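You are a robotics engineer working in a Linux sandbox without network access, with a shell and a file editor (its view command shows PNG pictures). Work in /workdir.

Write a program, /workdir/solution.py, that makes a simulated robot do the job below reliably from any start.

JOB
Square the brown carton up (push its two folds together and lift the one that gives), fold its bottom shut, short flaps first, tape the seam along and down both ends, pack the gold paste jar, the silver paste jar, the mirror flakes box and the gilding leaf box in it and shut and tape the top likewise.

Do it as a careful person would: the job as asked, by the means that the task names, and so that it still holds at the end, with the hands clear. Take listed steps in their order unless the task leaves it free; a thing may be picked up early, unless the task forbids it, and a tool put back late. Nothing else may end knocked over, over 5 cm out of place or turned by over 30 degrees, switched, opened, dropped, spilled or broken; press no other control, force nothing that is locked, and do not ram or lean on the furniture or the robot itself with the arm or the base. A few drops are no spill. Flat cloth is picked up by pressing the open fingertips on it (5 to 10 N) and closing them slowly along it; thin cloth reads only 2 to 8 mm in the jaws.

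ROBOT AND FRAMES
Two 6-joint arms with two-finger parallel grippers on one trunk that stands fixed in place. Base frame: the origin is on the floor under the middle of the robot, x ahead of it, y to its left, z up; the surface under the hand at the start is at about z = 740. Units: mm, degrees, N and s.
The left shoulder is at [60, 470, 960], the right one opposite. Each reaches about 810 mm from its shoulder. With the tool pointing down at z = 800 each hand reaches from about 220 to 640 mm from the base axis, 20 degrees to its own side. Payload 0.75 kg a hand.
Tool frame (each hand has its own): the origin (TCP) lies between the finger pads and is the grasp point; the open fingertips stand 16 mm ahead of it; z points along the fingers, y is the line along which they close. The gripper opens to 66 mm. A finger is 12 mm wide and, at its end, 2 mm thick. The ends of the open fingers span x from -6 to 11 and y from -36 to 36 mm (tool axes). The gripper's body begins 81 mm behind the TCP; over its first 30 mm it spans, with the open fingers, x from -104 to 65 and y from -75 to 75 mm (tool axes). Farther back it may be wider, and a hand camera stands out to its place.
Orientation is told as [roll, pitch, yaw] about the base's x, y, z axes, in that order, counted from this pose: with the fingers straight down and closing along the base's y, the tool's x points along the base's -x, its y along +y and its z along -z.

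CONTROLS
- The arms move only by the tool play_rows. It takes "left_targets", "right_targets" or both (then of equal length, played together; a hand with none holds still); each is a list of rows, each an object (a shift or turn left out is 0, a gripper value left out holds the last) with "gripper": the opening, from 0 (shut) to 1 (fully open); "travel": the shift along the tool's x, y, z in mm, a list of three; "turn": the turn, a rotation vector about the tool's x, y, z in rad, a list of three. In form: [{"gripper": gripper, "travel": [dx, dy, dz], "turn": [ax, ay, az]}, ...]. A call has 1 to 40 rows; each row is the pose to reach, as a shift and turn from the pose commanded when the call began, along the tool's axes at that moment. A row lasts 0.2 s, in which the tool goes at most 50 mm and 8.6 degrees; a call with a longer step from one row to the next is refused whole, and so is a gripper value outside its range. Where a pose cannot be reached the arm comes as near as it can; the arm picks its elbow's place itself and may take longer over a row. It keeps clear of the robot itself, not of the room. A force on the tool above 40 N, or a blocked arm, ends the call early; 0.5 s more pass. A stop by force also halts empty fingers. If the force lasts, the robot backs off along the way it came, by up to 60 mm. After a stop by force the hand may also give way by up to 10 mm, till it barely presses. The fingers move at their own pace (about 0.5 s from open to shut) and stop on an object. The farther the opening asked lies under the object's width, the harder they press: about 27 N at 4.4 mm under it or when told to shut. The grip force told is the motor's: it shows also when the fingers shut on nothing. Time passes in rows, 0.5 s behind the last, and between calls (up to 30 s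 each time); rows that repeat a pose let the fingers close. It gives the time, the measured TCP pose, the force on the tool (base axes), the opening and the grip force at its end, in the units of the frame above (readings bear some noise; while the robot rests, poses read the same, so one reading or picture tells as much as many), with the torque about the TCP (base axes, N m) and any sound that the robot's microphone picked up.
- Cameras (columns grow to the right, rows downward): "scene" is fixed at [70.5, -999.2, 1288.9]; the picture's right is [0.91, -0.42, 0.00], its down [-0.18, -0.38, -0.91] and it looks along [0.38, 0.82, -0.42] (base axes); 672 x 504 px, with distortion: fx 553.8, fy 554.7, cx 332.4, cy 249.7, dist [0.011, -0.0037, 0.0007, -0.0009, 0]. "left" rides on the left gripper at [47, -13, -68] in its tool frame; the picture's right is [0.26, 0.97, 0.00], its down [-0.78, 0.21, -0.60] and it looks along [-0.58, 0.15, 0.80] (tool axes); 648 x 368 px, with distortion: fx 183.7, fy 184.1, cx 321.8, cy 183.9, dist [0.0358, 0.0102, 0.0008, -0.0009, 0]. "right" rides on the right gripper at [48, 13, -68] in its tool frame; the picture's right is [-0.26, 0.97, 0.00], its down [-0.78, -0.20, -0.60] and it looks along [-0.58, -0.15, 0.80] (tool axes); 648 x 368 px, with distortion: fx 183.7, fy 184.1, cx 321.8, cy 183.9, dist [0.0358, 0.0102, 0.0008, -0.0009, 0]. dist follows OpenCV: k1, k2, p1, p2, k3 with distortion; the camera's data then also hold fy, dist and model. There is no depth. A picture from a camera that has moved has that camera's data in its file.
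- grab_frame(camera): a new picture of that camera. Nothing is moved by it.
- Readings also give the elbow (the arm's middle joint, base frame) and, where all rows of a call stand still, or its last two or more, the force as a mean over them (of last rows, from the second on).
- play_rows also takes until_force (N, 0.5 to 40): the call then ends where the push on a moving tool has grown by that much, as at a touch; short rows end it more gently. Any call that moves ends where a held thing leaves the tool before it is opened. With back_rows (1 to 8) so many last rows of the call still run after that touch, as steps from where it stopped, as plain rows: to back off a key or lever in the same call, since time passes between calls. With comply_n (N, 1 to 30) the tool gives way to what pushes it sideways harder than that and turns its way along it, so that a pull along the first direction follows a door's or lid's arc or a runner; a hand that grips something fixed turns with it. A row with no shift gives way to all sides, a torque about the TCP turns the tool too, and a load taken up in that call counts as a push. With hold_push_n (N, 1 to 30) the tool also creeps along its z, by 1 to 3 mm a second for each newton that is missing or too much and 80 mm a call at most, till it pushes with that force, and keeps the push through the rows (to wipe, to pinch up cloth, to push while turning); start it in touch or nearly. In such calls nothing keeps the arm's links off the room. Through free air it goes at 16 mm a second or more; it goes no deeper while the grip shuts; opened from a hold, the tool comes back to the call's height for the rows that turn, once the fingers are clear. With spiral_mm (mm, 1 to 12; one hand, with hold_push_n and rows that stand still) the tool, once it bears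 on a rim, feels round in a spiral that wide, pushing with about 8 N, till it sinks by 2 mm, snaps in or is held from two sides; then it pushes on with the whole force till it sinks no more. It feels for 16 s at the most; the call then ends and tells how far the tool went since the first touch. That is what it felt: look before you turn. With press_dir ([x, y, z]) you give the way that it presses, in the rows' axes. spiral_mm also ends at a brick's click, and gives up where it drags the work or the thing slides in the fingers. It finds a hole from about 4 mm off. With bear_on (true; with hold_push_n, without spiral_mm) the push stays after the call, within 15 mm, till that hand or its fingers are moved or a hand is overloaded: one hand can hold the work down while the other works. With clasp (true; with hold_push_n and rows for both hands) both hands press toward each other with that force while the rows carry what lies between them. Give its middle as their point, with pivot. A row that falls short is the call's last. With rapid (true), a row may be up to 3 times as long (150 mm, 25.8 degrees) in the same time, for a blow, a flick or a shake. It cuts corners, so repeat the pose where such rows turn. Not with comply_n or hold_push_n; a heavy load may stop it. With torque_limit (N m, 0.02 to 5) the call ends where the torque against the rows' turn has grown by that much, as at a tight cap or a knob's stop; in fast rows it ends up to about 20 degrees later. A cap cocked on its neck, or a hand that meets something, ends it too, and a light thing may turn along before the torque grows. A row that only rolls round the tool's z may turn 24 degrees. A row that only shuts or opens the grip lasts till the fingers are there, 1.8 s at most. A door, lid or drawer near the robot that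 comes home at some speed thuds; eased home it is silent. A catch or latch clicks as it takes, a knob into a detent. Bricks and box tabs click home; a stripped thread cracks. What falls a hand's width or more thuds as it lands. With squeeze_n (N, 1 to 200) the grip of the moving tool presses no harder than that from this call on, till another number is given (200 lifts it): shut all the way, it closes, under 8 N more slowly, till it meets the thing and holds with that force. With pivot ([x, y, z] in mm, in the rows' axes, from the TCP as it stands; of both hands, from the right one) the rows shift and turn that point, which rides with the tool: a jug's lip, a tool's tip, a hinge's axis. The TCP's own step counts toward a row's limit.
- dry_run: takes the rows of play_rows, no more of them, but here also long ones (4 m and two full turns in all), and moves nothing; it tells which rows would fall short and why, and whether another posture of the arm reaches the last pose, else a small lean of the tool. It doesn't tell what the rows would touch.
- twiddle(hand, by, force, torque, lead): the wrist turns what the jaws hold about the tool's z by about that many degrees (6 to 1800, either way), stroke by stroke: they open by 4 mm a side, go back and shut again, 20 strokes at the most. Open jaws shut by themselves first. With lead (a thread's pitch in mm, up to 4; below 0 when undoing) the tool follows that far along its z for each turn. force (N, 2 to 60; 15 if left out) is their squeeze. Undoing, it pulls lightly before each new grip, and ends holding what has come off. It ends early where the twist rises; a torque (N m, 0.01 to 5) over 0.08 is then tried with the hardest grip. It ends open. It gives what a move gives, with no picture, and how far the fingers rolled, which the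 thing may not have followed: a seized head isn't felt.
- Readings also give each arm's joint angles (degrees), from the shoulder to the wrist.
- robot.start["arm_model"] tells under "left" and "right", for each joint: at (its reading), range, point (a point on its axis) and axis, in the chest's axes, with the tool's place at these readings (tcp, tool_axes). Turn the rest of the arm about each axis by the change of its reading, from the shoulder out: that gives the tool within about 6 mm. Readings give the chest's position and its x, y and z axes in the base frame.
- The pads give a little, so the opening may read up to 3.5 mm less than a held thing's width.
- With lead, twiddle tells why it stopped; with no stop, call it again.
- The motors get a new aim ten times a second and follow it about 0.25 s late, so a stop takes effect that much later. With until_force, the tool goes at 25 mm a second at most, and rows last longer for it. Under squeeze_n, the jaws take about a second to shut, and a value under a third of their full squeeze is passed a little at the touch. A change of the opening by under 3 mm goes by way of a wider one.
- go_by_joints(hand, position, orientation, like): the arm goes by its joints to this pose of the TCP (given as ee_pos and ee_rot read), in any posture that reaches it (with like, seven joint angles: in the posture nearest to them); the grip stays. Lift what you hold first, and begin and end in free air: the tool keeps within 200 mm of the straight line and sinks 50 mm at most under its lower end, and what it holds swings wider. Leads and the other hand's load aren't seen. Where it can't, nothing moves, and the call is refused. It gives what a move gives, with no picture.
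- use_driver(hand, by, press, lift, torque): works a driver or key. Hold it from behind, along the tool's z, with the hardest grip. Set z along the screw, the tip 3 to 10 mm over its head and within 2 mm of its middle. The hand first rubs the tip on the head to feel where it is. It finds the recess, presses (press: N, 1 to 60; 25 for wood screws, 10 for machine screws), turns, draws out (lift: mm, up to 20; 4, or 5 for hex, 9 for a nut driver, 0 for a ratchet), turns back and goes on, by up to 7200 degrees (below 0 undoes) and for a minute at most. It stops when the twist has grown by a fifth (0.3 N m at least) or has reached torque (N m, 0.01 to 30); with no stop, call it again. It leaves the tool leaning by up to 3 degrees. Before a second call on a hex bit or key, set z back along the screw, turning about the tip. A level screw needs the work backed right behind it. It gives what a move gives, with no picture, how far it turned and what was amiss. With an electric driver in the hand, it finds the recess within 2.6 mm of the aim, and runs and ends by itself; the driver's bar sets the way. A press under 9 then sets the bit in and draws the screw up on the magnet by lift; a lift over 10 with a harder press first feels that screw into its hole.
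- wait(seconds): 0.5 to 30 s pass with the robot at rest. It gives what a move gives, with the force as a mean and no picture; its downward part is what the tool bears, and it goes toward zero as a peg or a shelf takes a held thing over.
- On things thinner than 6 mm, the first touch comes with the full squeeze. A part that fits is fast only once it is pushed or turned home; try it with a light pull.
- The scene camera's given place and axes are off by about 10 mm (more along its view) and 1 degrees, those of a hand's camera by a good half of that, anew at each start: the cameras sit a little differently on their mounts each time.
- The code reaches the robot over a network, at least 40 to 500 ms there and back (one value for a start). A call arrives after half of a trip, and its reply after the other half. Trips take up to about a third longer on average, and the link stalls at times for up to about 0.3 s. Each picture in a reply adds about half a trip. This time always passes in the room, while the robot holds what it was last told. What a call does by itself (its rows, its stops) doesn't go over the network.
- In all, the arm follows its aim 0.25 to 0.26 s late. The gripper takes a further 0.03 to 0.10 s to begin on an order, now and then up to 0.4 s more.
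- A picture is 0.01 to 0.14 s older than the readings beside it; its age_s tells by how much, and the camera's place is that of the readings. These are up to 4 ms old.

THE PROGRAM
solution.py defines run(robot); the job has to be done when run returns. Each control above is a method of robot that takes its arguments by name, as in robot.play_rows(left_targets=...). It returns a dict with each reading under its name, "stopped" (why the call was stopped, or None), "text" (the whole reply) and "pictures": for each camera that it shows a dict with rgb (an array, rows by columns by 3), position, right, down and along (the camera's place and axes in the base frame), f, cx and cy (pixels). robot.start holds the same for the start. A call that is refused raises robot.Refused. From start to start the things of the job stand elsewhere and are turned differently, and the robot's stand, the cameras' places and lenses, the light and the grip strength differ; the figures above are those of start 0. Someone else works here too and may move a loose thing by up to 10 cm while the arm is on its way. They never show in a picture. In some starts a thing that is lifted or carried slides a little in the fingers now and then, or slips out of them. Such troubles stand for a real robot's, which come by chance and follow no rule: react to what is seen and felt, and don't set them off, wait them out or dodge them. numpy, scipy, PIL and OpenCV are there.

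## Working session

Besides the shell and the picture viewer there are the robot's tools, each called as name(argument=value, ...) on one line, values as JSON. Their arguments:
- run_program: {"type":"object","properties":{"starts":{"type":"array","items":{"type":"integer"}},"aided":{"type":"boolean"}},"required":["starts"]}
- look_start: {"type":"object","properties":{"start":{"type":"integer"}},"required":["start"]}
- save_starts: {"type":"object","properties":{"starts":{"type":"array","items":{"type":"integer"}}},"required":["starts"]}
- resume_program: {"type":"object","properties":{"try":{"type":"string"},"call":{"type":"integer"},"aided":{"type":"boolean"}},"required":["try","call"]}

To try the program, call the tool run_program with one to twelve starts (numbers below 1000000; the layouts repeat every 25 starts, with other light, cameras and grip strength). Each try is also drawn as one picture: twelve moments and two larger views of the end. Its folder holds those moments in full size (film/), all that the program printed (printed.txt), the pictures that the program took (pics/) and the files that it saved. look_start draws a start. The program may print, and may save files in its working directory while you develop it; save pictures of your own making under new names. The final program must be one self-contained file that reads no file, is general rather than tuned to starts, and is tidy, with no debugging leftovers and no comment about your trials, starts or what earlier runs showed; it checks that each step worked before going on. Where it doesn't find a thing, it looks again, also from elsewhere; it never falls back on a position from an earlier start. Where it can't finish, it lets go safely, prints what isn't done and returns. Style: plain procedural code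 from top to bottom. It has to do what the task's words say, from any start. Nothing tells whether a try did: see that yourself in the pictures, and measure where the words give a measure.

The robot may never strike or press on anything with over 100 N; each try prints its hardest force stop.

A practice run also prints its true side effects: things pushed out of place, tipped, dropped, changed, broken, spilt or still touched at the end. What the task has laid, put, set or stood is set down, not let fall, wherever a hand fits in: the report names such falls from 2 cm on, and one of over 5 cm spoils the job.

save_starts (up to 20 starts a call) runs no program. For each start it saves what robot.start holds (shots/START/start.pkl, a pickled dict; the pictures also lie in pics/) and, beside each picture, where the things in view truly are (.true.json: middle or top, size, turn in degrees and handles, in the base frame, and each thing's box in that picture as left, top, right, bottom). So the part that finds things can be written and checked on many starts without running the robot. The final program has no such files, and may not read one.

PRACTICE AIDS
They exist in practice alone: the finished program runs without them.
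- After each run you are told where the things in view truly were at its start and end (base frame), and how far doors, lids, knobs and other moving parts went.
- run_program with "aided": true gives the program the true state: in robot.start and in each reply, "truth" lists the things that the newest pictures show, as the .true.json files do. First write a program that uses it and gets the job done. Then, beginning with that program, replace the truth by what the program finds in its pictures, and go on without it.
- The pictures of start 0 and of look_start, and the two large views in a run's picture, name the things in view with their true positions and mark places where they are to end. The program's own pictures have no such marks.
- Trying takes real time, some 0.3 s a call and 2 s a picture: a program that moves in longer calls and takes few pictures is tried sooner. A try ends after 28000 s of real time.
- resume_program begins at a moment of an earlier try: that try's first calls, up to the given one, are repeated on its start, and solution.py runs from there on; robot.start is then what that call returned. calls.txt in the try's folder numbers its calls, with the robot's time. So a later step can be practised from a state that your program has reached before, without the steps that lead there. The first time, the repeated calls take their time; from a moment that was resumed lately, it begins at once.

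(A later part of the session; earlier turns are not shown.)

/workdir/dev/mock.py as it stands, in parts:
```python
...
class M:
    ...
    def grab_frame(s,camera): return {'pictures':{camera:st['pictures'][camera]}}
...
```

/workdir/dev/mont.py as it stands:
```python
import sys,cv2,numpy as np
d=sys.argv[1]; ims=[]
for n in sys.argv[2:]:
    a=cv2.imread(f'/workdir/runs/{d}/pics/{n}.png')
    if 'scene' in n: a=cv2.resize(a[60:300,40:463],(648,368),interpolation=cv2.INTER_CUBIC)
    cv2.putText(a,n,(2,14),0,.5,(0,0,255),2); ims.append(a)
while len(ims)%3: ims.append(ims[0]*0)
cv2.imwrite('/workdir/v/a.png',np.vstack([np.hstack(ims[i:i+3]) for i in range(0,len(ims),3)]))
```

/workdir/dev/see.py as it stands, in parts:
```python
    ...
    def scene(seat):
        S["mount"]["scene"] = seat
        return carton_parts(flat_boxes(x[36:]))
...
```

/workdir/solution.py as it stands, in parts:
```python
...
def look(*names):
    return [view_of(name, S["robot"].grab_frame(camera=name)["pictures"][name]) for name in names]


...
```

View /workdir/runs/071_start418/film.png

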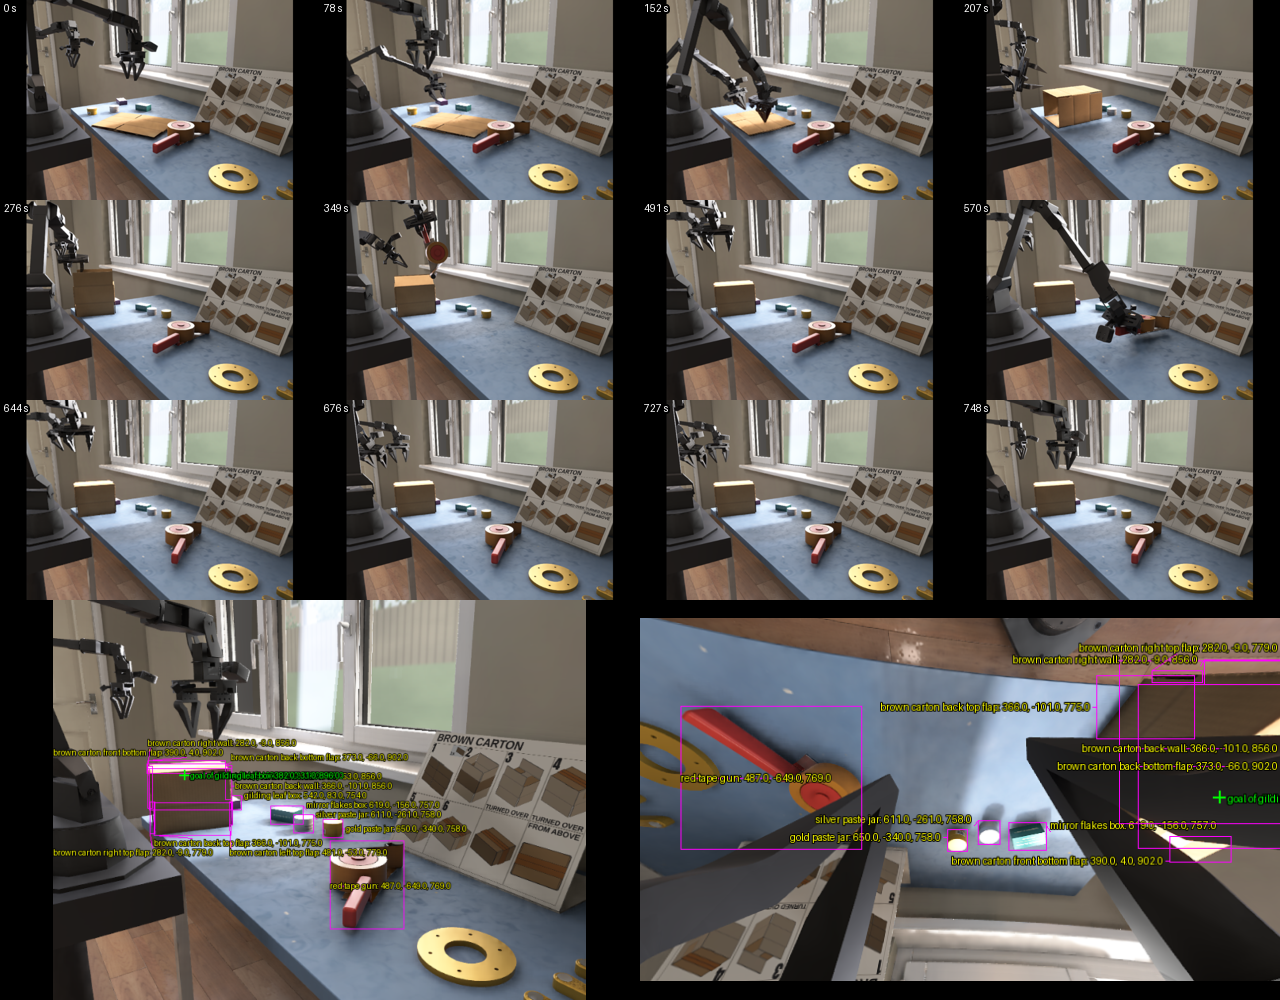

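```bash
cd /workdir; sed -n 1,31p solution.py; sed -n 125,317p solution.py
```

```text
from contextlib import suppress
from functools import partial
from itertools import islice, product

import cv2
import numpy as np
from scipy.ndimage import correlate1d, gaussian_filter1d
from scipy.optimize import least_squares
from scipy.spatial.transform import Rotation as Rot

X, Y, Z = np.eye(3)
TABLE = 740.0
SIDE = {"left": -1, "right": 1}
DOWN = np.diag([-1.0, 1.0, -1.0])
FLANGE = np.array([[0, 0, 1.0], [0, 1, 0], [-1, 0, 0]])
HAND = 199.744
Q_MIN = np.array([-175, -104, 2, -175, -105, -175.0])
Q_MAX = np.array([175, 70, 178, 175, 126, 175.0])
# How far the servos give, in degrees per N m, and the dead band of their friction.
GIVE = np.array([0.3, 0.185, 0.12, 0.6, 0.3, 0.6])
STICK = np.array([0.13, 0.55, 0.42, 0.1, 0.2, 0.15])
STICK_LOAD = np.array([0, 0.08, 0, 0, 0, 0])
NOTHING = np.zeros((0, 4))

S = {}


class Trouble(Exception):
    pass


    M = (rot(Z, waist) @ rot(Y, dip)).T @ pose[1] @ FLANGE.T
    a, b, c = np.degrees([np.arctan2(M[1, 0], -M[2, 0]), np.arccos(np.clip(M[0, 0], -1, 1)), np.arctan2(M[0, 1], M[0, 2])])
    ways = [vec(s * waist, q1, dip - q1 + 90, wrap(s * a + f), k * b, wrap(s * c + f)) for f, k in ((0, 1), (180, -1))]
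    return ways[0] if near is None else min(ways, key=lambda q: np.abs(q - near).sum())


def read_pose(hand):
    r = S["last"]
    return vec(*r[hand + "_ee_pos"]), Rot.from_euler("xyz", r[hand + "_ee_rot"], degrees=True).as_matrix() @ DOWN


def read_joints(hand):
    told = np.delete(vec(*S["last"][hand + "_joint angles"]), 2)
    fine = ik(hand, read_pose(hand), told)
    return fine if fine is not None and np.abs(fine - told).max() < 0.5 else told


def true_joints(hand):
    return read_joints(hand) + S["offset"][hand]


def pose_at(hand, q):
    return compose(S["base"][hand], fk(hand, q))


def joints_for(hand, pose, near=None):
    return ik(hand, compose(inverse(S["base"][hand]), pose), near)


def tool(hand):
    return pose_at(hand, true_joints(hand))


def aim(hand):
    return pose_at(hand, S["aim"][hand])


def width(hand):
    return S["last"][hand + "_gripper_width"]


def resend(hand):
    p, R = S["sent"][hand]
    S["last"] = S["robot"].go_by_joints(hand=hand, position=p.tolist(), like=S["last"][hand + "_joint angles"],
                                        orientation=Rot.from_matrix(R @ DOWN).as_euler("xyz", degrees=True).tolist())


def resync(hand):
    """Take the place where the arm stands as its aim, and tell it so."""
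    for key in "lean", "trim":
        S[key][hand] = np.zeros(6)
    S["aim"][hand] = true_joints(hand)
    S["sent"][hand] = command(hand, S["aim"][hand], np.zeros(3))
    resend(hand)


def begin(robot):
    S.clear()
    S.update(robot=robot, last=robot.start, sent={}, aim={}, lean={}, trim={}, push={}, grip={h: 1.0 for h in SIDE},
             offset={h: np.zeros(6) for h in SIDE}, mount={h: np.zeros(6) for h in ("left", "right", "scene")},
             load={h: (0.0, np.zeros(3)) for h in SIDE}, held={h: NOTHING for h in SIDE},
             base={h: (np.zeros(3), np.eye(3)) for h in SIDE}, point={h: np.zeros(3) for h in SIDE},
             holds={h: None for h in SIDE}, gain={},
             size=dict(ITEMS), items={}, packed={}, maybe=[], faint=[], needed=[])


def push_torque(hand, q, force):
    (p, R), elbow, wrist, axes = chain(hand, q)
    return np.cross(axes, p + R @ S["point"][hand] - np.array([shoulder(hand)] * 2 + [elbow] + [wrist] * 3)) @ force / 1000


def command(hand, q, force, eased=False):
    """The pose to ask for so that the soft, sticky joints come to rest at q and push with this force."""
    S["lean"][hand] = np.clip(S["lean"][hand] + (q - S["aim"][hand]) / 0.12, -1, 1)
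    S["aim"][hand], S["push"][hand] = q, force
    torque = push_torque(hand, q, force) - weight_torque(hand, q)
    ahead = S["lean"][hand] * (STICK + STICK_LOAD * np.abs(torque)) * (not eased)
    return fk(hand, q - S["offset"][hand] + GIVE * torque + ahead + S["trim"][hand])


def steps(a, b, mm, deg):
    return max(np.linalg.norm(b[0] - a[0]) / mm, np.linalg.norm(turn_of(a[1].T @ b[1])) / deg)


def send(poses):
    """Play rows that lead through these poses. Gives the reason if the call was stopped."""
    rows = {}
    for h in poses:
        moves = [compose(inverse(S["sent"][h]), pose) for pose in poses[h]]
        rows[h + "_targets"] = [{"gripper": S["grip"][h], "travel": p.tolist(), "turn": np.radians(turn_of(R)).tolist()} for p, R in moves]
    S["last"] = S["robot"].play_rows(**rows)
    S["sent"].update({h: poses[h][-1] for h in poses})
    S["heard"] += str(S["last"].get("heard"))
    return S["last"]["stopped"]


def pace(hand, a, b):
    """The rows that a joint step takes; a stretched or laden arm goes slowly."""
    laden = S["load"][hand][0] > 0
    return max(abs(b[1] - a[1]) / 2.4, abs(b[2] - a[2]) / 4.5) * (laden or min(a[2], b[2]) < 50)


def play(paths, grip=None, push=None):
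    """Play joint paths while the pushes change evenly. Friction in the joints reads as force, and a stop comes from how
    much that reading changes within a call, so a strained arm is eased in a call of its own first."""
    S["heard"] = ""
    strained = [h for h in paths if np.linalg.norm(S["last"][h + "_contact_force"] + S["push"][h]) > 14]
    why = strained and send({h: [command(h, S["aim"][h], S["push"][h], True)] for h in strained})
    S["grip"].update(grip or {})
    count = max(map(len, paths.values()))
    paths = {h: np.array(path + path[-1:] * (count - len(path))) for h, path in paths.items()}
    push = {h: (push or {}).get(h, S["push"][h]) for h in paths}
    forces = {h: np.linspace(S["push"][h], push[h], count + 1) for h in paths}
    asked = {h: [S["sent"][h]] for h in paths}
    for k in range(count):
        n = max(pace(h, S["aim"][h], paths[h][k]) for h in paths)
        new = {h: command(h, paths[h][k], forces[h][k + 1]) for h in paths}
        n = int(max(n, *(steps(asked[h][-1], new[h], 49, 8.4) for h in paths))) + 1
        for h in paths:
            asked[h] += [between(asked[h][-1], new[h], (i + 1) / n) for i in range(n)]
    for first in range(1, len(asked[h]), 40):
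        why = why or send({h: asked[h][first:first + 40] for h in paths})
    if not why and any(steps(tool(h), aim(h), 45, 14) > 1 for h in paths):
        why = "a hand didn't get where it was sent"
    if why:
        for h in SIDE:
            (resync if h in paths else resend)(h)
        if "left the tool" not in why or any(S["holds"].values()):
            raise Trouble(why)
        k = np.argmin(sum(np.abs(paths[h] - S["aim"][h]).sum(1) for h in paths))
        play({h: list(paths[h][k:]) for h in paths}, push=push)


def solve(hand, poses, q=None):
    q = S["aim"][hand] if q is None else q
    path = []
    for pose in poses:
        q, before = joints_for(hand, pose, q), q
        if q is None or (q < Q_MIN + 1).any() or (q > Q_MAX - 1).any() or np.abs(q - before).max() > 45:
            raise Trouble(f"the {hand} hand can't reach {np.round(pose[0])}")
        path.append(q)
    return path


def move(goals, mm=30, deg=7, grip=None, push=None):
    """Straight moves of one or both hands, at mm and deg a row."""
    n = int(max(steps(aim(h), g, mm, deg) for h, g in goals.items())) + 1
    play({h: solve(h, [between(aim(h), g, (k + 1) / n) for k in range(n)]) for h, g in goals.items()}, grip, push)


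def swing_path(hand, goal, q0):
    """Joint path through free air: the wrist turns by its joints while the fingertips keep to a line."""
    q1, p0 = joints_for(hand, goal), pose_at(hand, q0)[0]
    if q1 is None:
        raise Trouble(f"the {hand} hand can't reach {np.round(goal[0])}")
    n = int(max(np.abs(q1 - q0).max() / 7.5, np.linalg.norm(goal[0] - p0) / 42)) + 1
    path = []
    for t in np.arange(1, n + 1) / n:
        q = q0 + (q1 - q0) * t
        low = p0[2] + (goal[0][2] - p0[2]) * t - pose_at(hand, q)[0][2]
        reach = np.linalg.norm((fk(hand, q)[0] - shoulder(hand))[:2])
        q[1] -= np.degrees(max(low, 0) / reach)
        path.append(q)
    return path


def swing(goals, grip=None):
    play({h: swing_path(h, g, S["aim"][h]) for h, g in goals.items()}, grip)


def hold(hands, rows=1, grip=None, push=None):
    play({h: [S["aim"][h]] * rows for h in hands}, grip, push)


def jaws(hand, opening):
    hold([hand], 2, {hand: opening})
    return width(hand)


def settle(*hands, within=1.5):
    """In free air: creep on until the hands are where they were sent."""
    for _ in range(3):
        off = [h for h in hands if np.linalg.norm(tool(h)[0] - aim(h)[0]) > within]
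        if not off:
            return
        for h in off:
            miss = S["aim"][h] - true_joints(h)
            stuck = miss * S["lean"][h] > 0
            S["trim"][h] = np.clip(np.where(stuck, S["trim"][h] + 0.8 * miss, 0.5 * S["trim"][h] + 0.3 * miss), -1.5, 1.5)
            S["lean"][h] = np.where(np.abs(miss) > 0.08, np.sign(miss), S["lean"][h])
        hold(off)
```

```bash
cd /workdir; cp solution.py dev/final_071.py; mkdir -p dev/bak71; cp dev/{arm,cam,room,see,go,items,flat,box,main}.py dev/bak71/; cat > dev/probe.py <<'E'
import cv2
def run(robot):
    s=robot.start
    print({k:v for k,v in s.items() if k.startswith('right') or k in('stopped','heard','time_s')})
    for c in 'scene','right':
        r=robot.grab_frame(camera=c)
        cv2.imwrite(c+'.png',r['pictures'][c]['rgb'][...,::-1])
    print([t for t in r.get('truth',[]) if 'gun' in t['name']])
E
cp dev/probe.py solution.py; awk '$2>300' runs/071_start418/calls.txt | sed 's/play_rows/p/;s/grab_frame/g/;s/go_by_joints/JOINTS/;s/ s / /' | tr '\n' ';' | cut -c1-3500
```

```text
184 301.6 p;185 301.8 g;186 302.0 g;187 302.1 g;188 304.0 p;189 307.2 p;190 309.2 p;191 314.8 wait;192 316.8 p;193 317.9 p;194 320.9 p;195 321.0 g;196 321.2 g;197 321.3 g;198 328.2 p;199 328.3 g;200 329.2 p;201 330.4 p;202 331.7 p;203 332.9 p;204 335.1 p;205 335.2 g;206 335.3 g;207 344.3 p;208 348.8 p;209 348.9 g;210 349.1 g;211 349.2 g;212 350.6 p;213 354.2 p;214 355.6 p;215 358.7 p;216 358.8 g;217 358.9 g;218 360.4 p;219 361.6 p;220 362.4 p;221 364.8 p;222 365.6 p;223 366.6 p;224 367.4 p;225 369.2 p;226 370.2 p;227 371.6 p;228 372.4 p;229 374.1 p;230 374.9 p;231 377.9 p;232 378.8 p;233 380.9 p;234 381.7 p;235 384.3 p;236 386.6 p;237 388.2 p;238 394.7 p;239 394.8 g;240 395.0 g;241 395.2 g;242 398.2 p;243 402.8 p;244 406.3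 p;245 407.5 p;246 408.7 p;247 411.4 p;248 413.0 p;249 414.0 p;250 415.8 p;251 416.6 p;252 417.9 p;253 418.9 p;254 420.3 p;255 421.3 p;256 423.1 p;257 423.9 p;258 424.9 p;259 426.4 p;260 427.4 p;261 429.2 p;262 430.0 p;263 431.0 p;264 432.5 p;265 433.5 p;266 435.3 p;267 436.1 p;268 437.1 p;269 438.5 p;270 439.6 p;271 441.4 p;272 442.3 p;273 443.4 p;274 444.8 p;275 446.0 p;276 447.2 p;277 449.4 p;278 450.6 p;279 454.9 p;280 459.1 p;281 467.3 p;282 468.7 p;283 470.9 p;284 472.0 p;285 473.2 p;286 473.3 g;287 479.8 p;288 479.9 g;289 480.1 g;290 480.2 g;291 487.7 p;292 489.8 p;293 490.8 p;294 490.9 g;295 491.1 g;296 491.2 g;297 503.5 p;298 503.6 g;299 504.5 p;300 505.8 p;301 507.0 p;302 508.2 p;303 510.4 p;304 510.6 g;305 510.7 g;306 519.4 p;307 521.6 p;308 523.6 p;309 525.1 p;310 533.4 p;311 534.8 p;312 537.1 p;313 538.1 p;314 539.4 p;315 539.5 g;316 546.1 p;317 546.2 g;318 546.3 g;319 546.5 g;320 559.1 p;321 559.2 g;322 560.2 p;323 561.4 p;324 562.2 p;325 563.4 p;326 564.2 p;327 565.1 p;328 565.9 p;329 567.1 p;330 569.3 p;331 569.4 g;332 569.6 g;333 578.3 p;334 580.4 p;335 582.4 p;336 583.8 p;337 592.0 p;338 593.5 p;339 595.7 p;340 596.9 p;341 598.1 p;342 598.2 g;343 603.8 p;344 603.9 g;345 604.1 g;346 604.2 g;347 610.4 p;348 610.5 g;349 610.6 g;350 610.8 g;351 623.7 p;352 623.8 g;353 624.7 p;354 625.5 p;355 626.7 p;356 627.5 p;357 628.3 p;358 629.1 p;359 630.4 p;360 631.2 p;361 632.0 p;362 632.8 JOINTS;363 633.7 JOINTS;364 635.7 p;365 637.7 p;366 644.1 p;367 644.2 g;368 644.4 g;369 644.5 g;370 657.1 p;371 657.2 g;372 662.8 p;373 663.0 g;374 663.1 g;375 663.2 g;376 667.3 p;377 667.4 g;378 667.6 g;379 667.7 g;380 675.4 p;381 675.5 g;382 675.6 g;383 675.8 g;384 681.1 p;385 681.2 g;386 681.4 g;387 681.5 g;388 687.2 p;389 687.3 g;390 687.4 g;391 687.6 g;392 691.5 p;393 693.5 p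;394 697.6 p;395 697.7 g;396 697.8 g;397 698.0 g;398 708.9 p;399 709.0 g;400 714.5 p;401 714.6 g;402 714.7 g;403 714.9 g;404 718.9 p;405 719.0 g;406 719.1 g;407 719.2 g;408 726.7 p;409 726.8 g;410 727.0 g;411 727.1 g;412 732.0 p;413 732.1 g;414 732.2 g;415 732.4 g;416 737.9 p;417 738.0 g;418 738.1 g;419 738.2 g;420 741.7 p;421 743.7 p;422 747.6 p;
```

resume_program(try="071_start412", call=261, aided=true)

```text
start 412: the program ran to its end; ended at 504 s after 2 calls; force stops 0; side effects: kit gun is still touched; picture: runs/072_start412/film.png
truly, at the start (base frame, mm): brown carton middle [446.0, -203.0, 742.0], turned -70.0 degrees; gold paste jar middle [365.0, 151.0, 758.0], turned 120.0 degrees; brown carton inside top [408.0, -217.0, 813.0], turned -70.0 degrees; silver paste jar middle [492.0, 133.0, 758.0], turned 171.0 degrees; mirror flakes box middle [492.0, 27.0, 757.0], turned -150.0 degrees; gilding leaf box middle [605.0, 34.0, 754.0], turned 72.0 degrees; brown carton left bottom flap middle [363.0, -201.0, 748.0], turned to 0.0 degrees (shut 90.0, open 0.0); brown carton front bottom flap middle [369.0, -231.0, 742.0], turned to 0.0 degrees (shut 90.0, open 0.0); brown carton left wall middle [435.0, -175.0, 748.0], turned to 2.0 degrees (shut 90.0, open 0.0); brown carton back bottom flap middle [417.0, -363.0, 751.0], turned to 0.0 degrees (shut 90.0, open 0.0); brown carton back wall middle [493.0, -335.0, 751.0], turned to 178.0 degrees (shut 90.0, open 0.0); brown carton right bottom flap middle [430.0, -390.0, 744.0], turned to -0.0 degrees (shut 90.0, open 0.0); brown carton left top flap middle [508.0, -149.0, 748.0], turned to 0.0 degrees (shut 90.0, open 0.0); brown carton front top flap middle [522.0,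 -176.0, 742.0], turned to 0.0 degrees (shut 90.0, open 0.0); brown carton back top flap middle [570.0, -307.0, 751.0], turned to 0.0 degrees (shut 90.0, open 0.0); red tape gun middle [483.0, -522.0, 769.0], turned 15.0 degrees
truly, at the end (base frame, mm): brown carton middle [398.0, 29.0, 856.0], turned 167.0 degrees; gold paste jar middle [365.0, 151.0, 758.0], turned 120.0 degrees; brown carton inside top [382.0, -41.0, 896.0], turned 167.0 degrees; silver paste jar middle [492.0, 133.0, 758.0], turned 171.0 degrees; mirror flakes box middle [563.0, 198.0, 757.0], turned 152.0 degrees; gilding leaf box middle [605.0, 34.0, 754.0], turned 72.0 degrees; red tape gun middle [358.0, -331.0, 1018.0], turned -10.0 degrees; brown carton back bottom flap middle [373.0, -77.0, 902.0], turned to 90.3 degrees (shut 90.0, open 0.0); brown carton back wall middle [365.0, -111.0, 856.0], turned to 90.1 degrees (shut 90.0, open 0.0); brown carton left bottom flap middle [446.0, -56.0, 897.0], turned to 91.7 degrees (shut 90.0, open 0.0); brown carton right bottom flap middle [317.0, -26.0, 897.0], turned to 91.5 degrees (shut 90.0, open 0.0); brown carton front bottom flap middle [390.0, -6.0, 902.0], turned to 90.4 degrees (shut 90.0, open 0.0); brown carton left wall middle [481.0, -64.0, 856.0], turned to 89.9 degrees (shut 90.0, open 0.0); brown carton back top flap middle [365.0, -111.0, 775.0], turned to 0.8 degrees (shut 90.0, open 0.0); brown carton right wall middle [282.0, -18.0, 856.0], turned to 89.9 degrees (shut 90.0, open 0.0); brown carton left top flap middle [481.0, -64.0, 779.0], turned to 0.0 degrees (shut 90.0, open 0.0)
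truly, parts that move: brown carton left bottom flap turns from 90 (shut) to 0 (open) degrees: 0 at the start, 0 to 154.8 on the way, 91.7 at the end; brown carton front bottom flap turns from 90 (shut) to 0 (open) degrees: 0 at the start, -1.8 to 90.5 on the way, 90.4 at the end; brown carton left wall turns from 90 (shut) to 0 (open) degrees: 2 at the start, 2 to 135 on the way, 89.9 at the end; brown carton back bottom flap turns from 90 (shut) to 0 (open) degrees: 0 at the start, -10.5 to 90.5 on the way, 90.3 at the end; brown carton back wall turns from 90 (shut) to 0 (open) degrees: 178 at the start, 45 to 178 on the way, 90.1 at the end; brown carton right bottom flap turns from 90 (shut) to 0 (open) degrees: -0 at the start, -0 to 153.1 on the way, 91.5 at the end; brown carton left top flap turns from 90 (shut) to 0 (open) degrees: 0 at the start, 0 to 0 on the way, 0 at the end; brown carton front top flap turns from 90 (shut) to 0 (open) degrees: 0 at the start, 0 to 2.4 on the way, 0.9 at the end
{'stopped': None, 'time_s': 503.2, 'right_ee_pos': [331.9, -307.1, 1078.3], 'right_ee_rot': [-21.0, -40.1, 84.7], 'right_contact_force': [6.5, 2.2, -0.9], 'right_ft_torque': [0.0, 0.31, 0.09], 'right_gripper_width': 22.0, 'right_grasp_force': 32.9, 'right_joint angles': [14.7, -30.9, 0.0, 126.0, 33.6, 52.9, -75.2], 'right_elbow': [-39.9, -496.2, 1247.9], "right joints allow a turn about the tool's z of": [250.0, -100.0]}
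[{'name': 'red tape gun', 'centre': [358.0, -331.0, 1018.0], 'size': [307.0, 125.0, 58.0], 'yaw': -10.0, 'tilt': 92, 'foot_top_z': [854.0, 1182.0], 'handles': [[322.0, -322.0, 1106.0]]}]
```

resume_program(try="071_start412", call=262, aided=true)

```text
start 412: the program ran to its end; ended at 512 s after 2 calls; force stops 0; side effects: kit gun is still touched; picture: runs/073_start412/film.png
truly, at the start (base frame, mm): brown carton middle [446.0, -203.0, 742.0], turned -70.0 degrees; gold paste jar middle [365.0, 151.0, 758.0], turned 120.0 degrees; brown carton inside top [408.0, -217.0, 813.0], turned -70.0 degrees; silver paste jar middle [492.0, 133.0, 758.0], turned 171.0 degrees; mirror flakes box middle [492.0, 27.0, 757.0], turned -150.0 degrees; gilding leaf box middle [605.0, 34.0, 754.0], turned 72.0 degrees; brown carton left bottom flap middle [363.0, -201.0, 748.0], turned to 0.0 degrees (shut 90.0, open 0.0); brown carton front bottom flap middle [369.0, -231.0, 742.0], turned to 0.0 degrees (shut 90.0, open 0.0); brown carton left wall middle [435.0, -175.0, 748.0], turned to 2.0 degrees (shut 90.0, open 0.0); brown carton back bottom flap middle [417.0, -363.0, 751.0], turned to 0.0 degrees (shut 90.0, open 0.0); brown carton back wall middle [493.0, -335.0, 751.0], turned to 178.0 degrees (shut 90.0, open 0.0); brown carton right bottom flap middle [430.0, -390.0, 744.0], turned to -0.0 degrees (shut 90.0, open 0.0); brown carton left top flap middle [508.0, -149.0, 748.0], turned to 0.0 degrees (shut 90.0, open 0.0); brown carton front top flap middle [522.0, -176.0, 742.0], turned to 0.0 degrees (shut 90.0, open 0.0); brown carton back top flap middle [570.0, -307.0, 751.0], turned to 0.0 degrees (shut 90.0, open 0.0);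 red tape gun middle [483.0, -522.0, 769.0], turned 15.0 degrees
truly, at the end (base frame, mm): brown carton middle [398.0, 29.0, 856.0], turned 167.0 degrees; gold paste jar middle [365.0, 151.0, 758.0], turned 120.0 degrees; brown carton inside top [382.0, -41.0, 896.0], turned 167.0 degrees; silver paste jar middle [492.0, 133.0, 758.0], turned 171.0 degrees; mirror flakes box middle [563.0, 198.0, 757.0], turned 152.0 degrees; gilding leaf box middle [605.0, 34.0, 754.0], turned 72.0 degrees; red tape gun middle [492.0, -519.0, 818.0], turned 15.0 degrees; mirror ring middle [480.0, -795.0, 744.0], turned -90.0 degrees; carton leaflet middle [787.0, -541.0, 873.0], turned -85.0 degrees; long ray middle [408.0, -953.0, 748.0], turned 90.0 degrees; long ray middle [464.0, -953.0, 748.0], turned 93.0 degrees; long ray middle [525.0, -953.0, 748.0], turned 89.0 degrees; brown carton front bottom flap middle [390.0, -6.0, 902.0], turned to 90.4 degrees (shut 90.0, open 0.0); brown carton right bottom flap middle [317.0, -26.0, 897.0], turned to 91.5 degrees (shut 90.0, open 0.0); long ray middle [581.0, -953.0, 748.0], turned 92.0 degrees; brown carton right wall middle [282.0, -18.0, 856.0], turned to 89.9 degrees (shut 90.0, open 0.0)
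truly, parts that move: brown carton left bottom flap turns from 90 (shut) to 0 (open) degrees: 0 at the start, 0 to 0 on the way, 0 at the end; brown carton front bottom flap turns from 90 (shut) to 0 (open) degrees: 0 at the start, 0 to 90.4 on the way, 90.4 at the end; brown carton left wall turns from 90 (shut) to 0 (open) degrees: 2 at the start, 2 to 2 on the way, 2 at the end; brown carton back bottom flap turns from 90 (shut) to 0 (open) degrees: 0 at the start, 0 to 90.3 on the way, 90.3 at the end; brown carton back wall turns from 90 (shut) to 0 (open) degrees: 178 at the start, 90.1 to 178 on the way, 90.1 at the end; brown carton right bottom flap turns from 90 (shut) to 0 (open) degrees: -0 at the start, -0 to 91.5 on the way, 91.5 at the end; brown carton left top flap turns from 90 (shut) to 0 (open) degrees: 0 at the start, 0 to 0 on the way, 0 at the end; brown carton front top flap turns from 90 (shut) to 0 (open) degrees: 0 at the start, 0 to 0.9 on the way, 0.9 at the end
{'stopped': None, 'time_s': 511.2, 'right_ee_pos': [429.1, -549.6, 818.2], 'right_ee_rot': [-1.6, 38.3, -165.7], 'right_contact_force': [1.2, 0.2, -0.9], 'right_ft_torque': [-0.08, 0.29, 0.13], 'right_gripper_width': 21.5, 'right_grasp_force': 32.9, 'right_joint angles': [-24.8, 13.9, 0.0, 137.0, 93.2, 24.4, 53.5], 'right_elbow': [178.1, -524.2, 1236.9], "right joints allow a turn about the tool's z of": [120.0, -230.0]}
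[{'name': 'red tape gun', 'centre': [492.0, -519.0, 818.0], 'size': [307.0, 125.0, 58.0], 'yaw': 15.0, 'tilt': 12, 'foot_top_z': [757.0, 879.0], 'handles': [[408.0, -559.0, 837.0]]}]
```

```bash
cd /workdir/runs; grep -l 'tape the bottom' 0[4-7]*/out.txt | wc -l; grep -E 'STOPPED|thud|slid in the' 0[4-7]*/out.txt | grep -E 'gun|tape' | cut -c1-190
```

```text
97
045_start55/out.txt:#168 STOPPED tape_seam:1503 stopped in row 3 (right hand): the force on the tool passed its limit at 40 N (the readings are from after the stop); the commanded pose is no
045_start57/out.txt:#163 STOPPED tape_seam:1503 stopped in row 3 (right hand): the force on the tool passed its limit at 40 N (the readings are from after the stop); the commanded pose is no
047_start51/out.txt:#593 STOPPED tape_seam:1529 stopped in row 8 (right hand): the held thing left the tool; the commanded pose is now the measured one
047_start55/out.txt:#308 STOPPED tape_seam:1528 stopped in row 4 (right hand): the force on the tool passed its limit at 40 N (the readings are from after the stop); the commanded pose is no
053_start77/out.txt:#655 heard get_>put_gun_back:1576 snap, thud
053_start77/out.txt:#656 STOPPED get_>put_gun_back:1576 stopped in row 1 (right hand): the held thing left the tool; the commanded pose is now the measured one
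055_start106/out.txt:#206 STOPPED tape>lay_tape:1689 stopped in row 8 (right hand): the held thing left the tool; the commanded pose is now the measured one
055_start106/out.txt:TROUBLE Trouble('the tape gun has slid in the fingers') [('tape_seam', 1735), ('take_gun', 1627), ('g', 1955), ('check_gun', 1588)]
056_start103/out.txt:TROUBLE Trouble('the tape gun has slid in the fingers') [('tape_seam', 1744), ('lay_tape', 1704), ('g', 1963), ('check_gun', 1594)]
056_start103/out.txt:TROUBLE Trouble('the tape gun has slid in the fingers') [('tape_seam', 1744), ('lay_tape', 1704), ('g', 1963), ('check_gun', 1594)]
057_start139/out.txt:#295 STOPPED tape>put_gun_back:1655 stopped in row 2 (right hand): the force on the tool passed its limit at 43 N (the readings are from after the stop); the commanded p
060_start133/out.txt:TROUBLE Trouble('the tape gun has slid in the fingers') [('tape_seam', 1774), ('take_gun', 1666), ('g', 1999), ('check_gun', 1628)]
061_start188/out.txt:#470 STOPPED tape>lay_tape:1759 stopped in row 10 (right hand): the held thing left the tool; the commanded pose is now the measured one
064_start223/out.txt:#202 STOPPED tape>lay_tape:1832 stopped in row 9 (right hand): the held thing left the tool; the commanded pose is now the measured one
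066_start303/out.txt:#293 STOPPED get_>put_gun_back:1768 stopped in row 11 (right hand): the held thing left the tool; the commanded pose is now the measured one
066_start303/out.txt:#293 heard get_>put_gun_back:1768 thud
```

```bash
cd /workdir/dev; ls ../runs/071_start412/pics | grep png | awk -F_ '$1>205 && $1<300' | tr '\n' ' '; echo; ls ../runs/071_start418/pics | grep png | awk -F_ '$1>200 && $1<400' | tr '\n' ' '; cat ../runs/072_start412/calls.txt | tail -5; ls ../runs/072_start412 ../runs/073_start412
```

```text
207_right.png 208_scene.png 216_right.png 219_right.png 220_left.png 221_scene.png 223_right.png 233_right.png 234_scene.png 237_left.png 238_right.png 239_scene.png 245_left.png 246_right.png 268_left.png 269_right.png 270_scene.png 299_right.png 
204_right.png 205_left.png 206_scene.png 208_left.png 209_right.png 210_scene.png 219_right.png 220_left.png 221_scene.png 223_right.png 229_right.png 230_scene.png 233_left.png 234_right.png 235_scene.png 240_left.png 241_right.png 265_left.png 266_right.png 267_scene.png 315_right.png 317_right.png 318_left.png 319_scene.png 323_right.png 324_left.png 325_scene.png 327_right.png 333_right.png 334_scene.png 345_right.png 347_right.png 348_left.png 349_scene.png 351_right.png 361_right.png 362_scene.png 372_right.png 375_right.png 376_left.png 377_scene.png 379_right.png 380_left.png 381_scene.png 383_right.png 399_right.png 259 494.2 s play_rows
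260 498.7 s play_rows
261 503.2 s play_rows
262 503.5 s grab_frame
263 504.1 s grab_frame
../runs/072_start412:
calls.txt
film
film.png
pics
printed.txt
right.png
scene.png
solution.py

../runs/073_start412:
calls.txt
film
film.png
pics
printed.txt
right.png
scene.png
solution.py
```

```bash
cd /workdir/dev; python3 mont.py 071_start412 233_right 246_right 269_right 299_right 302_left 303_scene; cp ../v/a.png ../v/b.png; python3 - <<'E'
import cv2,numpy as np
a=cv2.imread('/workdir/v/b.png')
r=[cv2.imread(f'/workdir/runs/{d}/right.png') for d in('072_start412','073_start412')]
s=cv2.resize(cv2.imread('/workdir/runs/072_start412/scene.png')[20:400],(648,368))
cv2.imwrite('/workdir/v/a.png',cv2.resize(np.vstack([a,np.hstack(r+[s])]),None,fx=.8,fy=.8,interpolation=cv2.INTER_AREA))
E
grep -E '^#(28[6-9]|29[0-6]) ' ../runs/066_start303/trace.txt | cut -c1-230; grep -E '^#(46[6-9]|47[0-1]) ' ../runs/061_start188/trace.txt | cut -c1-230;  grep -E '^#(19[7-9]|20[0-3]) ' ../runs/064_start223/trace.txt | cut -c1-230
```

```text
#286 482s tape>lay_tape:1858 L[398 39 918]e[-2 0 -2]F[1 0 17]w0.0 q101 R[127 29 1036]e[-1 -1 -3]F[-4 8 -6]w22.4 q102 C[389 -30 -11 90 116 0] B:92,92,90,90 T:0,0,, gun[5 -6 -3][3 -3 -6] roller[-119 -9 -31]  
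#287 483s tape>lay_tape:1858 L[397 38 918]e[-2 0 -2]F[3 -1 21]w0.0 q101 R[128 29 1037]e[-1 -1 -2]F[-9 6 -5]w22.4 q102 C[389 -30 -11 90 116 0] B:92,92,90,90 T:0,0,, gun[5 -5 -3][2 -3 -6] roller[-118 -9 -30]  snap, rip
#288 484s tape>lay_tape:1858 L[397 38 917]e[-3 -1 -2]F[3 -1 19]w0.0 q101 R[129 31 1030]e[1 0 1]F[-9 2 2]w22.4 q103 C[389 -30 -11 90 116 0] B:92,92,90,90 T:0,0,, gun[4 -6 -3][3 -3 -6] roller[-119 -7 -39]  
#289 485s tape>lay_tape:1858 L[397 38 917]e[-3 -1 -2]F[3 -2 21]w0.0 q101 R[129 31 1022]e[1 0 2]F[-9 2 2]w22.4 q103 C[389 -30 -11 90 116 0] B:92,92,90,90 T:0,0,, gun[5 -6 -3][3 -4 -6] roller[-119 -9 -47]  rip
#290 487s >get_clear:1986 L[399 74 979]e[0 0 0]F[6 -3 -2]w0.0 q103 C[403 -33 -9 90 116 0] B:92,91,90,90 T:0,0,, gun[5 -6 -2][3 -3 -7] roller[-120 -7 -47]  
#291 490s >get_clear:1986 R[96 7 1077]e[0 0 -1]F[1 0 -8]w22.4 q102 C[405 -33 -8 90 116 0] B:92,91,90,90 T:0,0,, gun[5 -6 -4][3 -3 -6] roller[-162 -30 10]  
#292 499s get_>put_gun_back:1768 R[416 -532 1126]e[-24 75 313]F[-4 2 -8]w21.8 q99 C[405 -33 -8 90 116 0] B:92,91,90,90 T:0,0,, gun[8 0 1][1 4 -4] roller[260 -367 171]  snap
#293 502s get_>put_gun_back:1768 R[454 -598 1049]e[14 9 237]F[1 0 -4]w0.0 q107 C[405 -33 -8 90 116 0] B:92,91,90,90 T:0,0,,0  thud
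#294 503s get_>put_gun_back:1768 C[405 -33 -8 90 116 0] B:92,91,90,90 T:0,0,,0  
#295 504s get_>put_gun_back:1768 C[405 -33 -8 90 116 0] B:92,91,90,90 T:0,0,,0  
#296 506s >get_clear:1986 L[401 109 1040]e[1 -1 0]F[0 -1 -3]w0.0 q102 C[405 -33 -8 90 116 0] B:92,91,90,90 T:0,0,,0  
#466 921s tape>take_gun:1687 R[393 -512 757]e[1 -3 2]F[-3 -4 8]w21.6g32 q148 C[366 -38 -12 90 47 0] B:,,90, T:87,87,50,48 gun[-4 1 -2][0 -8 3] roller[328 -398 -67]  
#467 923s tape>take_gun:1687 R[388 -507 800]e[-4 2 -5]F[4 -1 -11]w21.6g32 q149 C[366 -38 -12 90 47 0] B:,,90, T:87,87,50,48 gun[-2 1 -2][1 -1 1] roller[322 -395 -53]  
#470 928s tape>lay_tape:1759 L[313 79 993]e[-18 109 55]F[2 -8 2]w65.6 q99 R[450 -481 906]e[50 -332 -202]F[1 -1 3]w0.0 q140 C[366 -38 -12 90 47 0] B:,90,90, T:87,87,50,48 gun[-76 -34 -144][-5 7 -5] roller[338 -405 -67]  
#471 929s tape>lay_tape:1759 C[366 -38 -12 90 47 0] B:,90,90, T:87,87,50,48 gun[-75 -34 -144][-5 7 -5] roller[338 -405 -67]  
#197 301s tape>take_gun:1751 R[392 -700 756]e[1 -2 1]F[6 -7 7]w53.8g2 q118 C[390 -28 -16 90 116 0] B:88,87,52,52 T:,-0,,  
#198 302s tape>take_gun:1752 R[391 -700 757]e[0 -2 1]F[5 -6 8]w21.7g27 q118 C[390 -28 -16 90 116 0] B:88,87,52,52 T:,-0,,  
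#199 304s tape>take_gun:1760 R[387 -695 802]e[-4 3 -3]F[3 -3 -10]w21.7g26 q119 C[390 -28 -16 90 116 0] B:88,87,52,52 T:,-0,2, gun[0 0 -1][0 0 1] roller[356 -525 -122]  
#202 307s tape>lay_tape:1832 L[329 87 1053]e[-26 105 45]F[3 -8 2]w65.6 q93 R[483 -616 890]e[61 -489 -286]F[1 -2 3]w0.0 q111 C[390 -28 -16 90 116 0] B:88,87,52,52 T:,-0,2, gun[-66 65 -141][30 -11 -21] roller[357 -471 -136]  
#203 308s tape>lay_tape:1832 C[390 -28 -16 90 116 0] B:88,87,52,52 T:,-0,2, gun[-65 61 -140][29 -11 -20] roller[357 -471 -136]  
```

View /workdir/v/a.png

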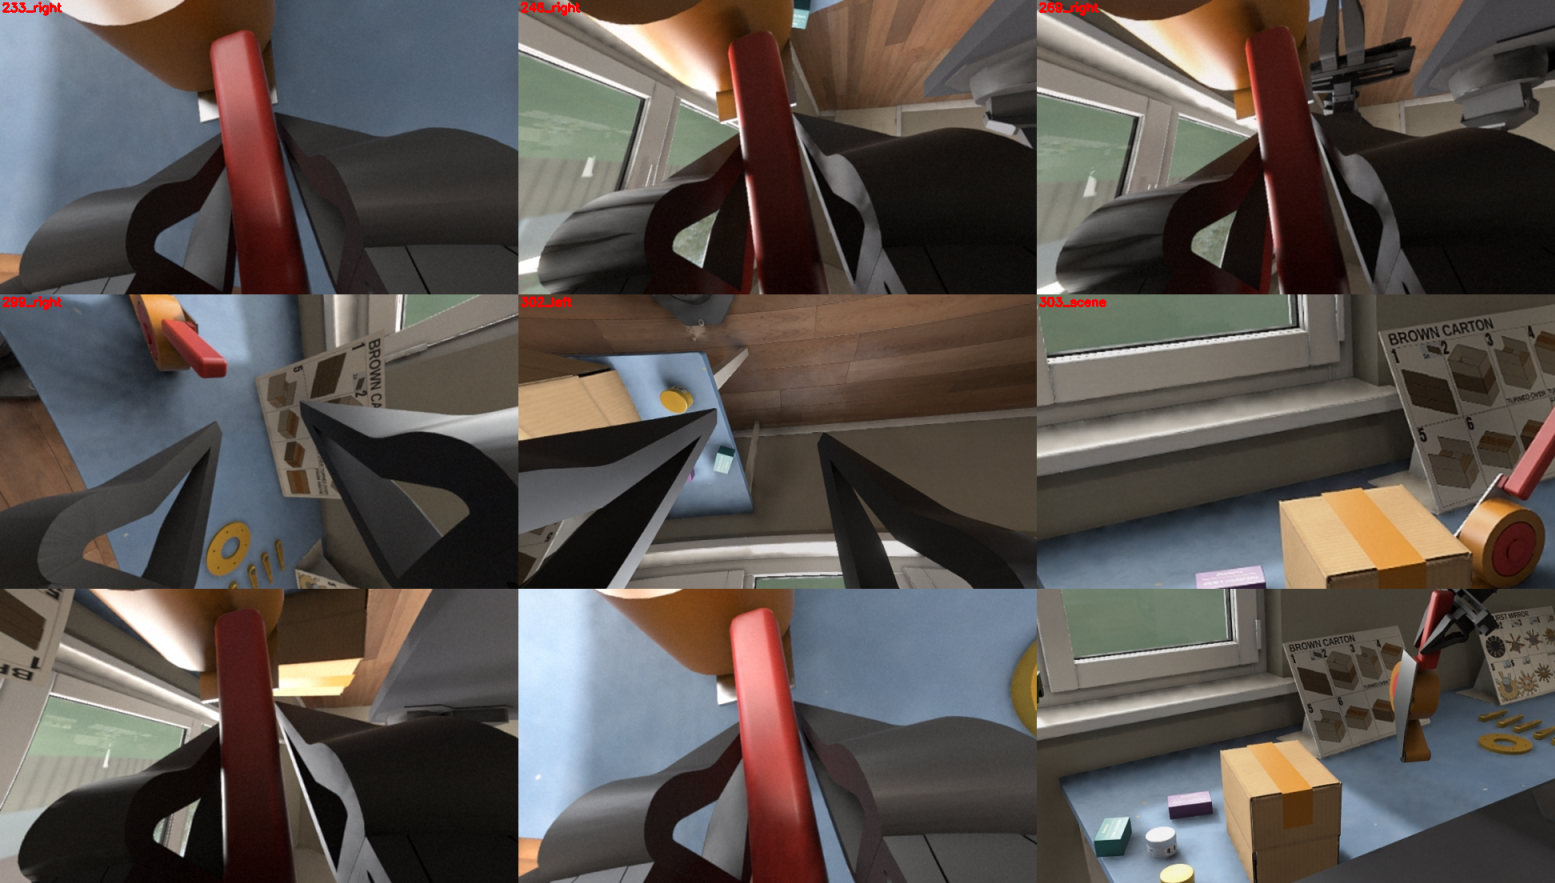

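```bash
cd /workdir/dev; python3 mont.py 071_start418 233_left 265_left 266_right 317_right 318_left 319_scene 323_right 324_left 348_left; python3 -c "
import cv2;a=cv2.imread('/workdir/v/a.png');cv2.imwrite('/workdir/v/a.png',cv2.resize(a,None,fx=.8,fy=.8,interpolation=cv2.INTER_AREA))"; cat go.py | sed -n 1,235p
```

```text
BOTH = ("left", "right")
OTHER = {"left": "right", "right": "left"}
SHUT, OPEN = dict.fromkeys(BOTH, 0), dict.fromkeys(BOTH, 1)
WORK = vec(376, -30, -19)
REST = {h: (vec(310, -370 * SIDE[h], 1030), rot(Z, 20 * SIDE[h]) @ DOWN) for h in SIDE}


def tip(p, R, at=(3.5, 0, 16)):
    """The tool's pose that puts the fingertips at p."""
    return p - R @ at, R


def up(pose, z):
    return pose[0] + z * Z, pose[1]


def away(pose, mm):
    return pose[0] + mm * unit(Z - pose[1][:, 2]), pose[1]


def slant(F, a, b, heading):
    """The tool pointing down, turned by heading and then tipped about F's x and y."""
    return F @ rot(vec(a, b, 0), 1) @ rot(Z, heading) @ DOWN


def bearing(hand, p):
    return np.degrees(np.arctan2(p[1] - shoulder(hand)[1], p[0] - shoulder(hand)[0]))


def stretch(hand, p):
    return np.linalg.norm(p[..., :2] - shoulder(hand)[:2], axis=-1)


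def things(but=None):
    gun = gun_boxes(gun_on_table(S["gun"])) if but != "gun" and S["holds"]["right"] != "gun" else []
    return (S["carton"] if but != "carton" else []) + gun + [item_box(n, at) for n, at in S["items"].items() if n != but]


def route(hand, goal, other_q):
    """A joint path to the goal that keeps clear of everything, by way of higher places nearer the shoulder if need be."""
    start, best = aim(hand), (-999, None)
    for k, (rise, pull) in enumerate([(None, 0), (0, 15), (50, 30), (110, 70), (60, 150), (170, 130), (130, 240)]):
        stops = [] if rise is None else [
            (vec(*p[:2], max(start[0][2], goal[0][2]) + rise) - min(pull, stretch(hand, p) - 230) * vec(*cs(bearing(hand, p)), 0), R)
            for p, R in (start, goal)]
        path = [S["aim"][hand]]
        try:
            for stop in stops + [goal]:
                path += swing_path(hand, stop, path[-1])
        except Trouble:
            continue
        opening = 66 * S["grip"][hand]
        gap = min(clearance(hand, path[1:], things() + [TABLE_TOP, STAND], opening), arm_gap({hand: path, OTHER[hand]: [other_q]}, opening))
        best = max(best, (gap - k / 2, path[1:]), key=lambda b: b[0])
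        if gap > 15:
            break
    if best[0] < -8:
        raise Trouble(f"the {hand} hand has no clear way to {np.round(goal[0])}")
    return best[1]


def travel(goals, grip=None):
    """Move through free air, the hands in the order given where they can't go together."""
    ends, paths = dict(S["aim"]), {}
    S["grip"].update(grip or {})
    for hand, goal in goals.items():
        paths[hand] = route(hand, goal, ends[OTHER[hand]])
        ends[hand] = paths[hand][-1]
    if len(paths) == 1 or arm_gap(paths) > 15:
        return play(paths)
    for hand in paths:
        play({hand: paths[hand]})


def look(*names):
    return [view_of(name, S["robot"].grab_frame(camera=name)["pictures"][name]) for name in names]


def gaze(hand, target, far=370, steep=47, aside=0):
    """A pose on the hand's own side from which its camera sees the target over the fingers."""
    R = rot(Z, bearing(hand, target) + aside) @ rot(Y, steep - 90) @ DOWN
    eye = target - far * R[:, 2]
    return tip(eye, R @ rot(Y, 12), (48, 13 * SIDE[hand], -68))


def look_at(target, steep=47, aside=0):
    """Pictures of a place from the scene camera and from each free hand that can get a view of it."""
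    goals, ends = {}, dict(S["aim"])
    for hand in sorted((h for h in BOTH if not S["holds"][h]), key=lambda h: stretch(h, target)):
        for pose in [gaze(hand, target, far, s, aside) for far, s in ((370, steep), (350, 62), (330, 75), (450, 42), (560, 35))] + [REST[hand]]:
            path = trace(hand, [pose])
            if path and ease(path) > 6 and stretch(hand, pose[0]) > 260:
                with suppress(Trouble):
                    ends[hand], goals[hand] = route(hand, pose, ends[OTHER[hand]])[-1], pose
                    break
    travel(goals, {hand: 1 for hand in goals})
    return look(*goals, "scene")


SURVEY = {"left": [(330, 260, 1000, 0, 10, 0), (260, 100, 970, -20, -10, -10), (300, 120, 910, -20, -30, -50),
                   (400, 100, 920, -30, 20, -120), (460, 280, 890, -40, 40, 10), (360, 140, 920, -50, 20, 30),
                   (280, 300, 980, -50, -40, 130), (300, 240, 940, -40, 30, 20)],
          "right": [(380, -180, 1020, 0, 10, 30), (260, -160, 1000, 20, -20, 30), (280, -440, 1020, 10, -40, 60),
                    (400, -460, 940, 40, 10, 60), (330, -450, 1000, 0, 10, -10), (460, -460, 940, 50, -30, -110),
                    (260, -360, 960, 50, -30, -100), (400, -340, 980, 20, 10, 10)]}


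def survey():
    """Look the table over from many sides, calibrate on the flat carton and find everything."""
    views = []
    for order in range(8), range(6, -1, -1):
        for k in order:
            swing({h: (vec(*p[k][:3]) + 25 * (order.step < 0) * Z, slant(np.eye(3), *p[k][3:])) for h, p in SURVEY.items()})
            views += look(*BOTH)
        views += look("scene")
        balance_colours(views)
        at, share = calibrate(views)
        if share > 0.6:
            break
    else:
        raise Trouble("I can't make out the flat carton")
    set_carton("lying", np.r_[at, 2.2])
    S["room"] = map_table(views)
    S["gun"] = spot_gun(views)[0]
    for name in sorted(ITEMS, key=lambda n: "jar" in n):
        S["items"][name], share = spot_item(name, views)
        if share < 0.35:
            find_item(name, [])
    S["clutter"] = map_clutter(views, things())


def find(what, at, fit_at, spot, views):
    """Fit a thing where it was; if it isn't there, search pictures from other places. Once those have shown that a thing
    is merely hard to make out from close by, a faint match will do."""
    for k, place in enumerate([None, at[:2], at[:2], (420, 120), (520, -100), (420, -380)]):
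        if k:
            views = views[-4:] + look_at(vec(*place, TABLE), 62, 25 * (-1)**k)
        new, share = fit_at(at, views)
        moved = np.linalg.norm(new[:2] - at[:2])
        if not k and share > (0.3 if moved < 7 else 0.45):
            return new
        if not k and share > 0.1 and moved < 20 and what in S["faint"]:
            return at
        if k and share < 0.55:
            new, share = spot(views)
        if k and share > 0.35:
            S["faint"] += [what] * int(np.linalg.norm(new[:2] - at[:2]) < 6)
            return new
    raise Trouble(f"I can't find the {what}")


def find_item(name, views):
    S["items"][name] = find(name, S["items"][name], lambda at, v: fit_item(name, at, v), lambda v: spot_item(name, v), views)


def find_missing(views):
    """Look for the items that are no longer where they were. Gives their names."""
    names = missing(views)
    for name in names:
        try:
            find_item(name, views)
        except Trouble:
            S["faint"].append(name)
    return names


def carton_boxes(stance, x):
    """x holds the carton's place and turn, the angle between its walls and, standing, the bends of the upper flaps."""
    if stance == "lying":
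        return panels(lying(*x), x[3])
    high, lower = (116.3, 0) if stance == "on its flaps" else (47.3, 90)
    return panels((vec(x[0], x[1], TABLE + high), rot(Z, x[2])), x[3], [*x[4:]] + [lower] * 4)


def set_carton(stance, x):
    S.update(stance=stance, at=x, carton=carton_boxes(stance, x))


def set_bends(short, long):
    set_carton(S["stance"], np.r_[S["at"][:4], short, short, long, long])


def fit_carton(stance, x, views, wide=1):
    near = [("other", corners(box)) for box in things("carton")]
    sigma = np.r_[7 * wide, 7 * wide, 2.5 * wide**0.7, 3 if x[3] > 10 else 0.5, 7, 7, 7, 7][:len(x)]
    return fit(lambda v: carton_parts(carton_boxes(stance, v)) + near, x, sigma, views, 5 if wide == 1 else 10)


def find_carton():
    """Measure the carton from both sides, starting from how it should be or else from how it may be."""
    stance, at = S["stance"], S["at"]
    others = [np.r_[at[:3], wall] for wall in (2.2, 87, 65, 35)] if stance == "lying" else [
        np.r_[at[:4], a, a, b, c] for a, b, c in ((0, 0, 0), (80, 0, 0), (88, 45, 45), (88, 40, 0), (90, 90, 90), (0, -54, -54))]
    guesses = [(stance, at, 1), (stance, at, 3), *[(*m, 5) for m in S["maybe"]], *[(stance, x, 3) for x in others], (stance, at, 8)]
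    for steep, aside in (47, 0), (62, 20), (40, -20):
        views = look_at(np.mean([box[0] for box in S["carton"]], 0), steep, aside)
        best = None, None, 0.52
        for stance, x, wide in guesses:
            x, share = fit_carton(stance, x, views, wide)
            if share > best[2] + 0.04:
                best = stance, x, share
            if share > 0.7:
                break
        if best[0]:
            S["maybe"] = []
            set_carton(*best[:2])
            return find_missing(views)
    raise Trouble("the carton isn't as it should be")


def same_place(a, b):
    return np.linalg.norm(a[:2] - b[:2]) < 8 and abs(a[2] - b[2]) < 3.5


def approach_carton(goals, grip):
    """Bring the hands up to the carton, and again if it or an item has been moved meanwhile."""
    for _ in range(3):
        travel(goals(), grip)
        views, before = look(*BOTH, "scene"), S["at"]
        x, share = fit_carton(S["stance"], before, views)
        if share > 0.4 and same_place(x, before) and not missing(views):
            return
        find_carton()
        find_missing(views)
        keep_room()
        if same_place(before, S["at"]):
            return travel(goals(), grip)
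    raise Trouble("the carton keeps moving")
```

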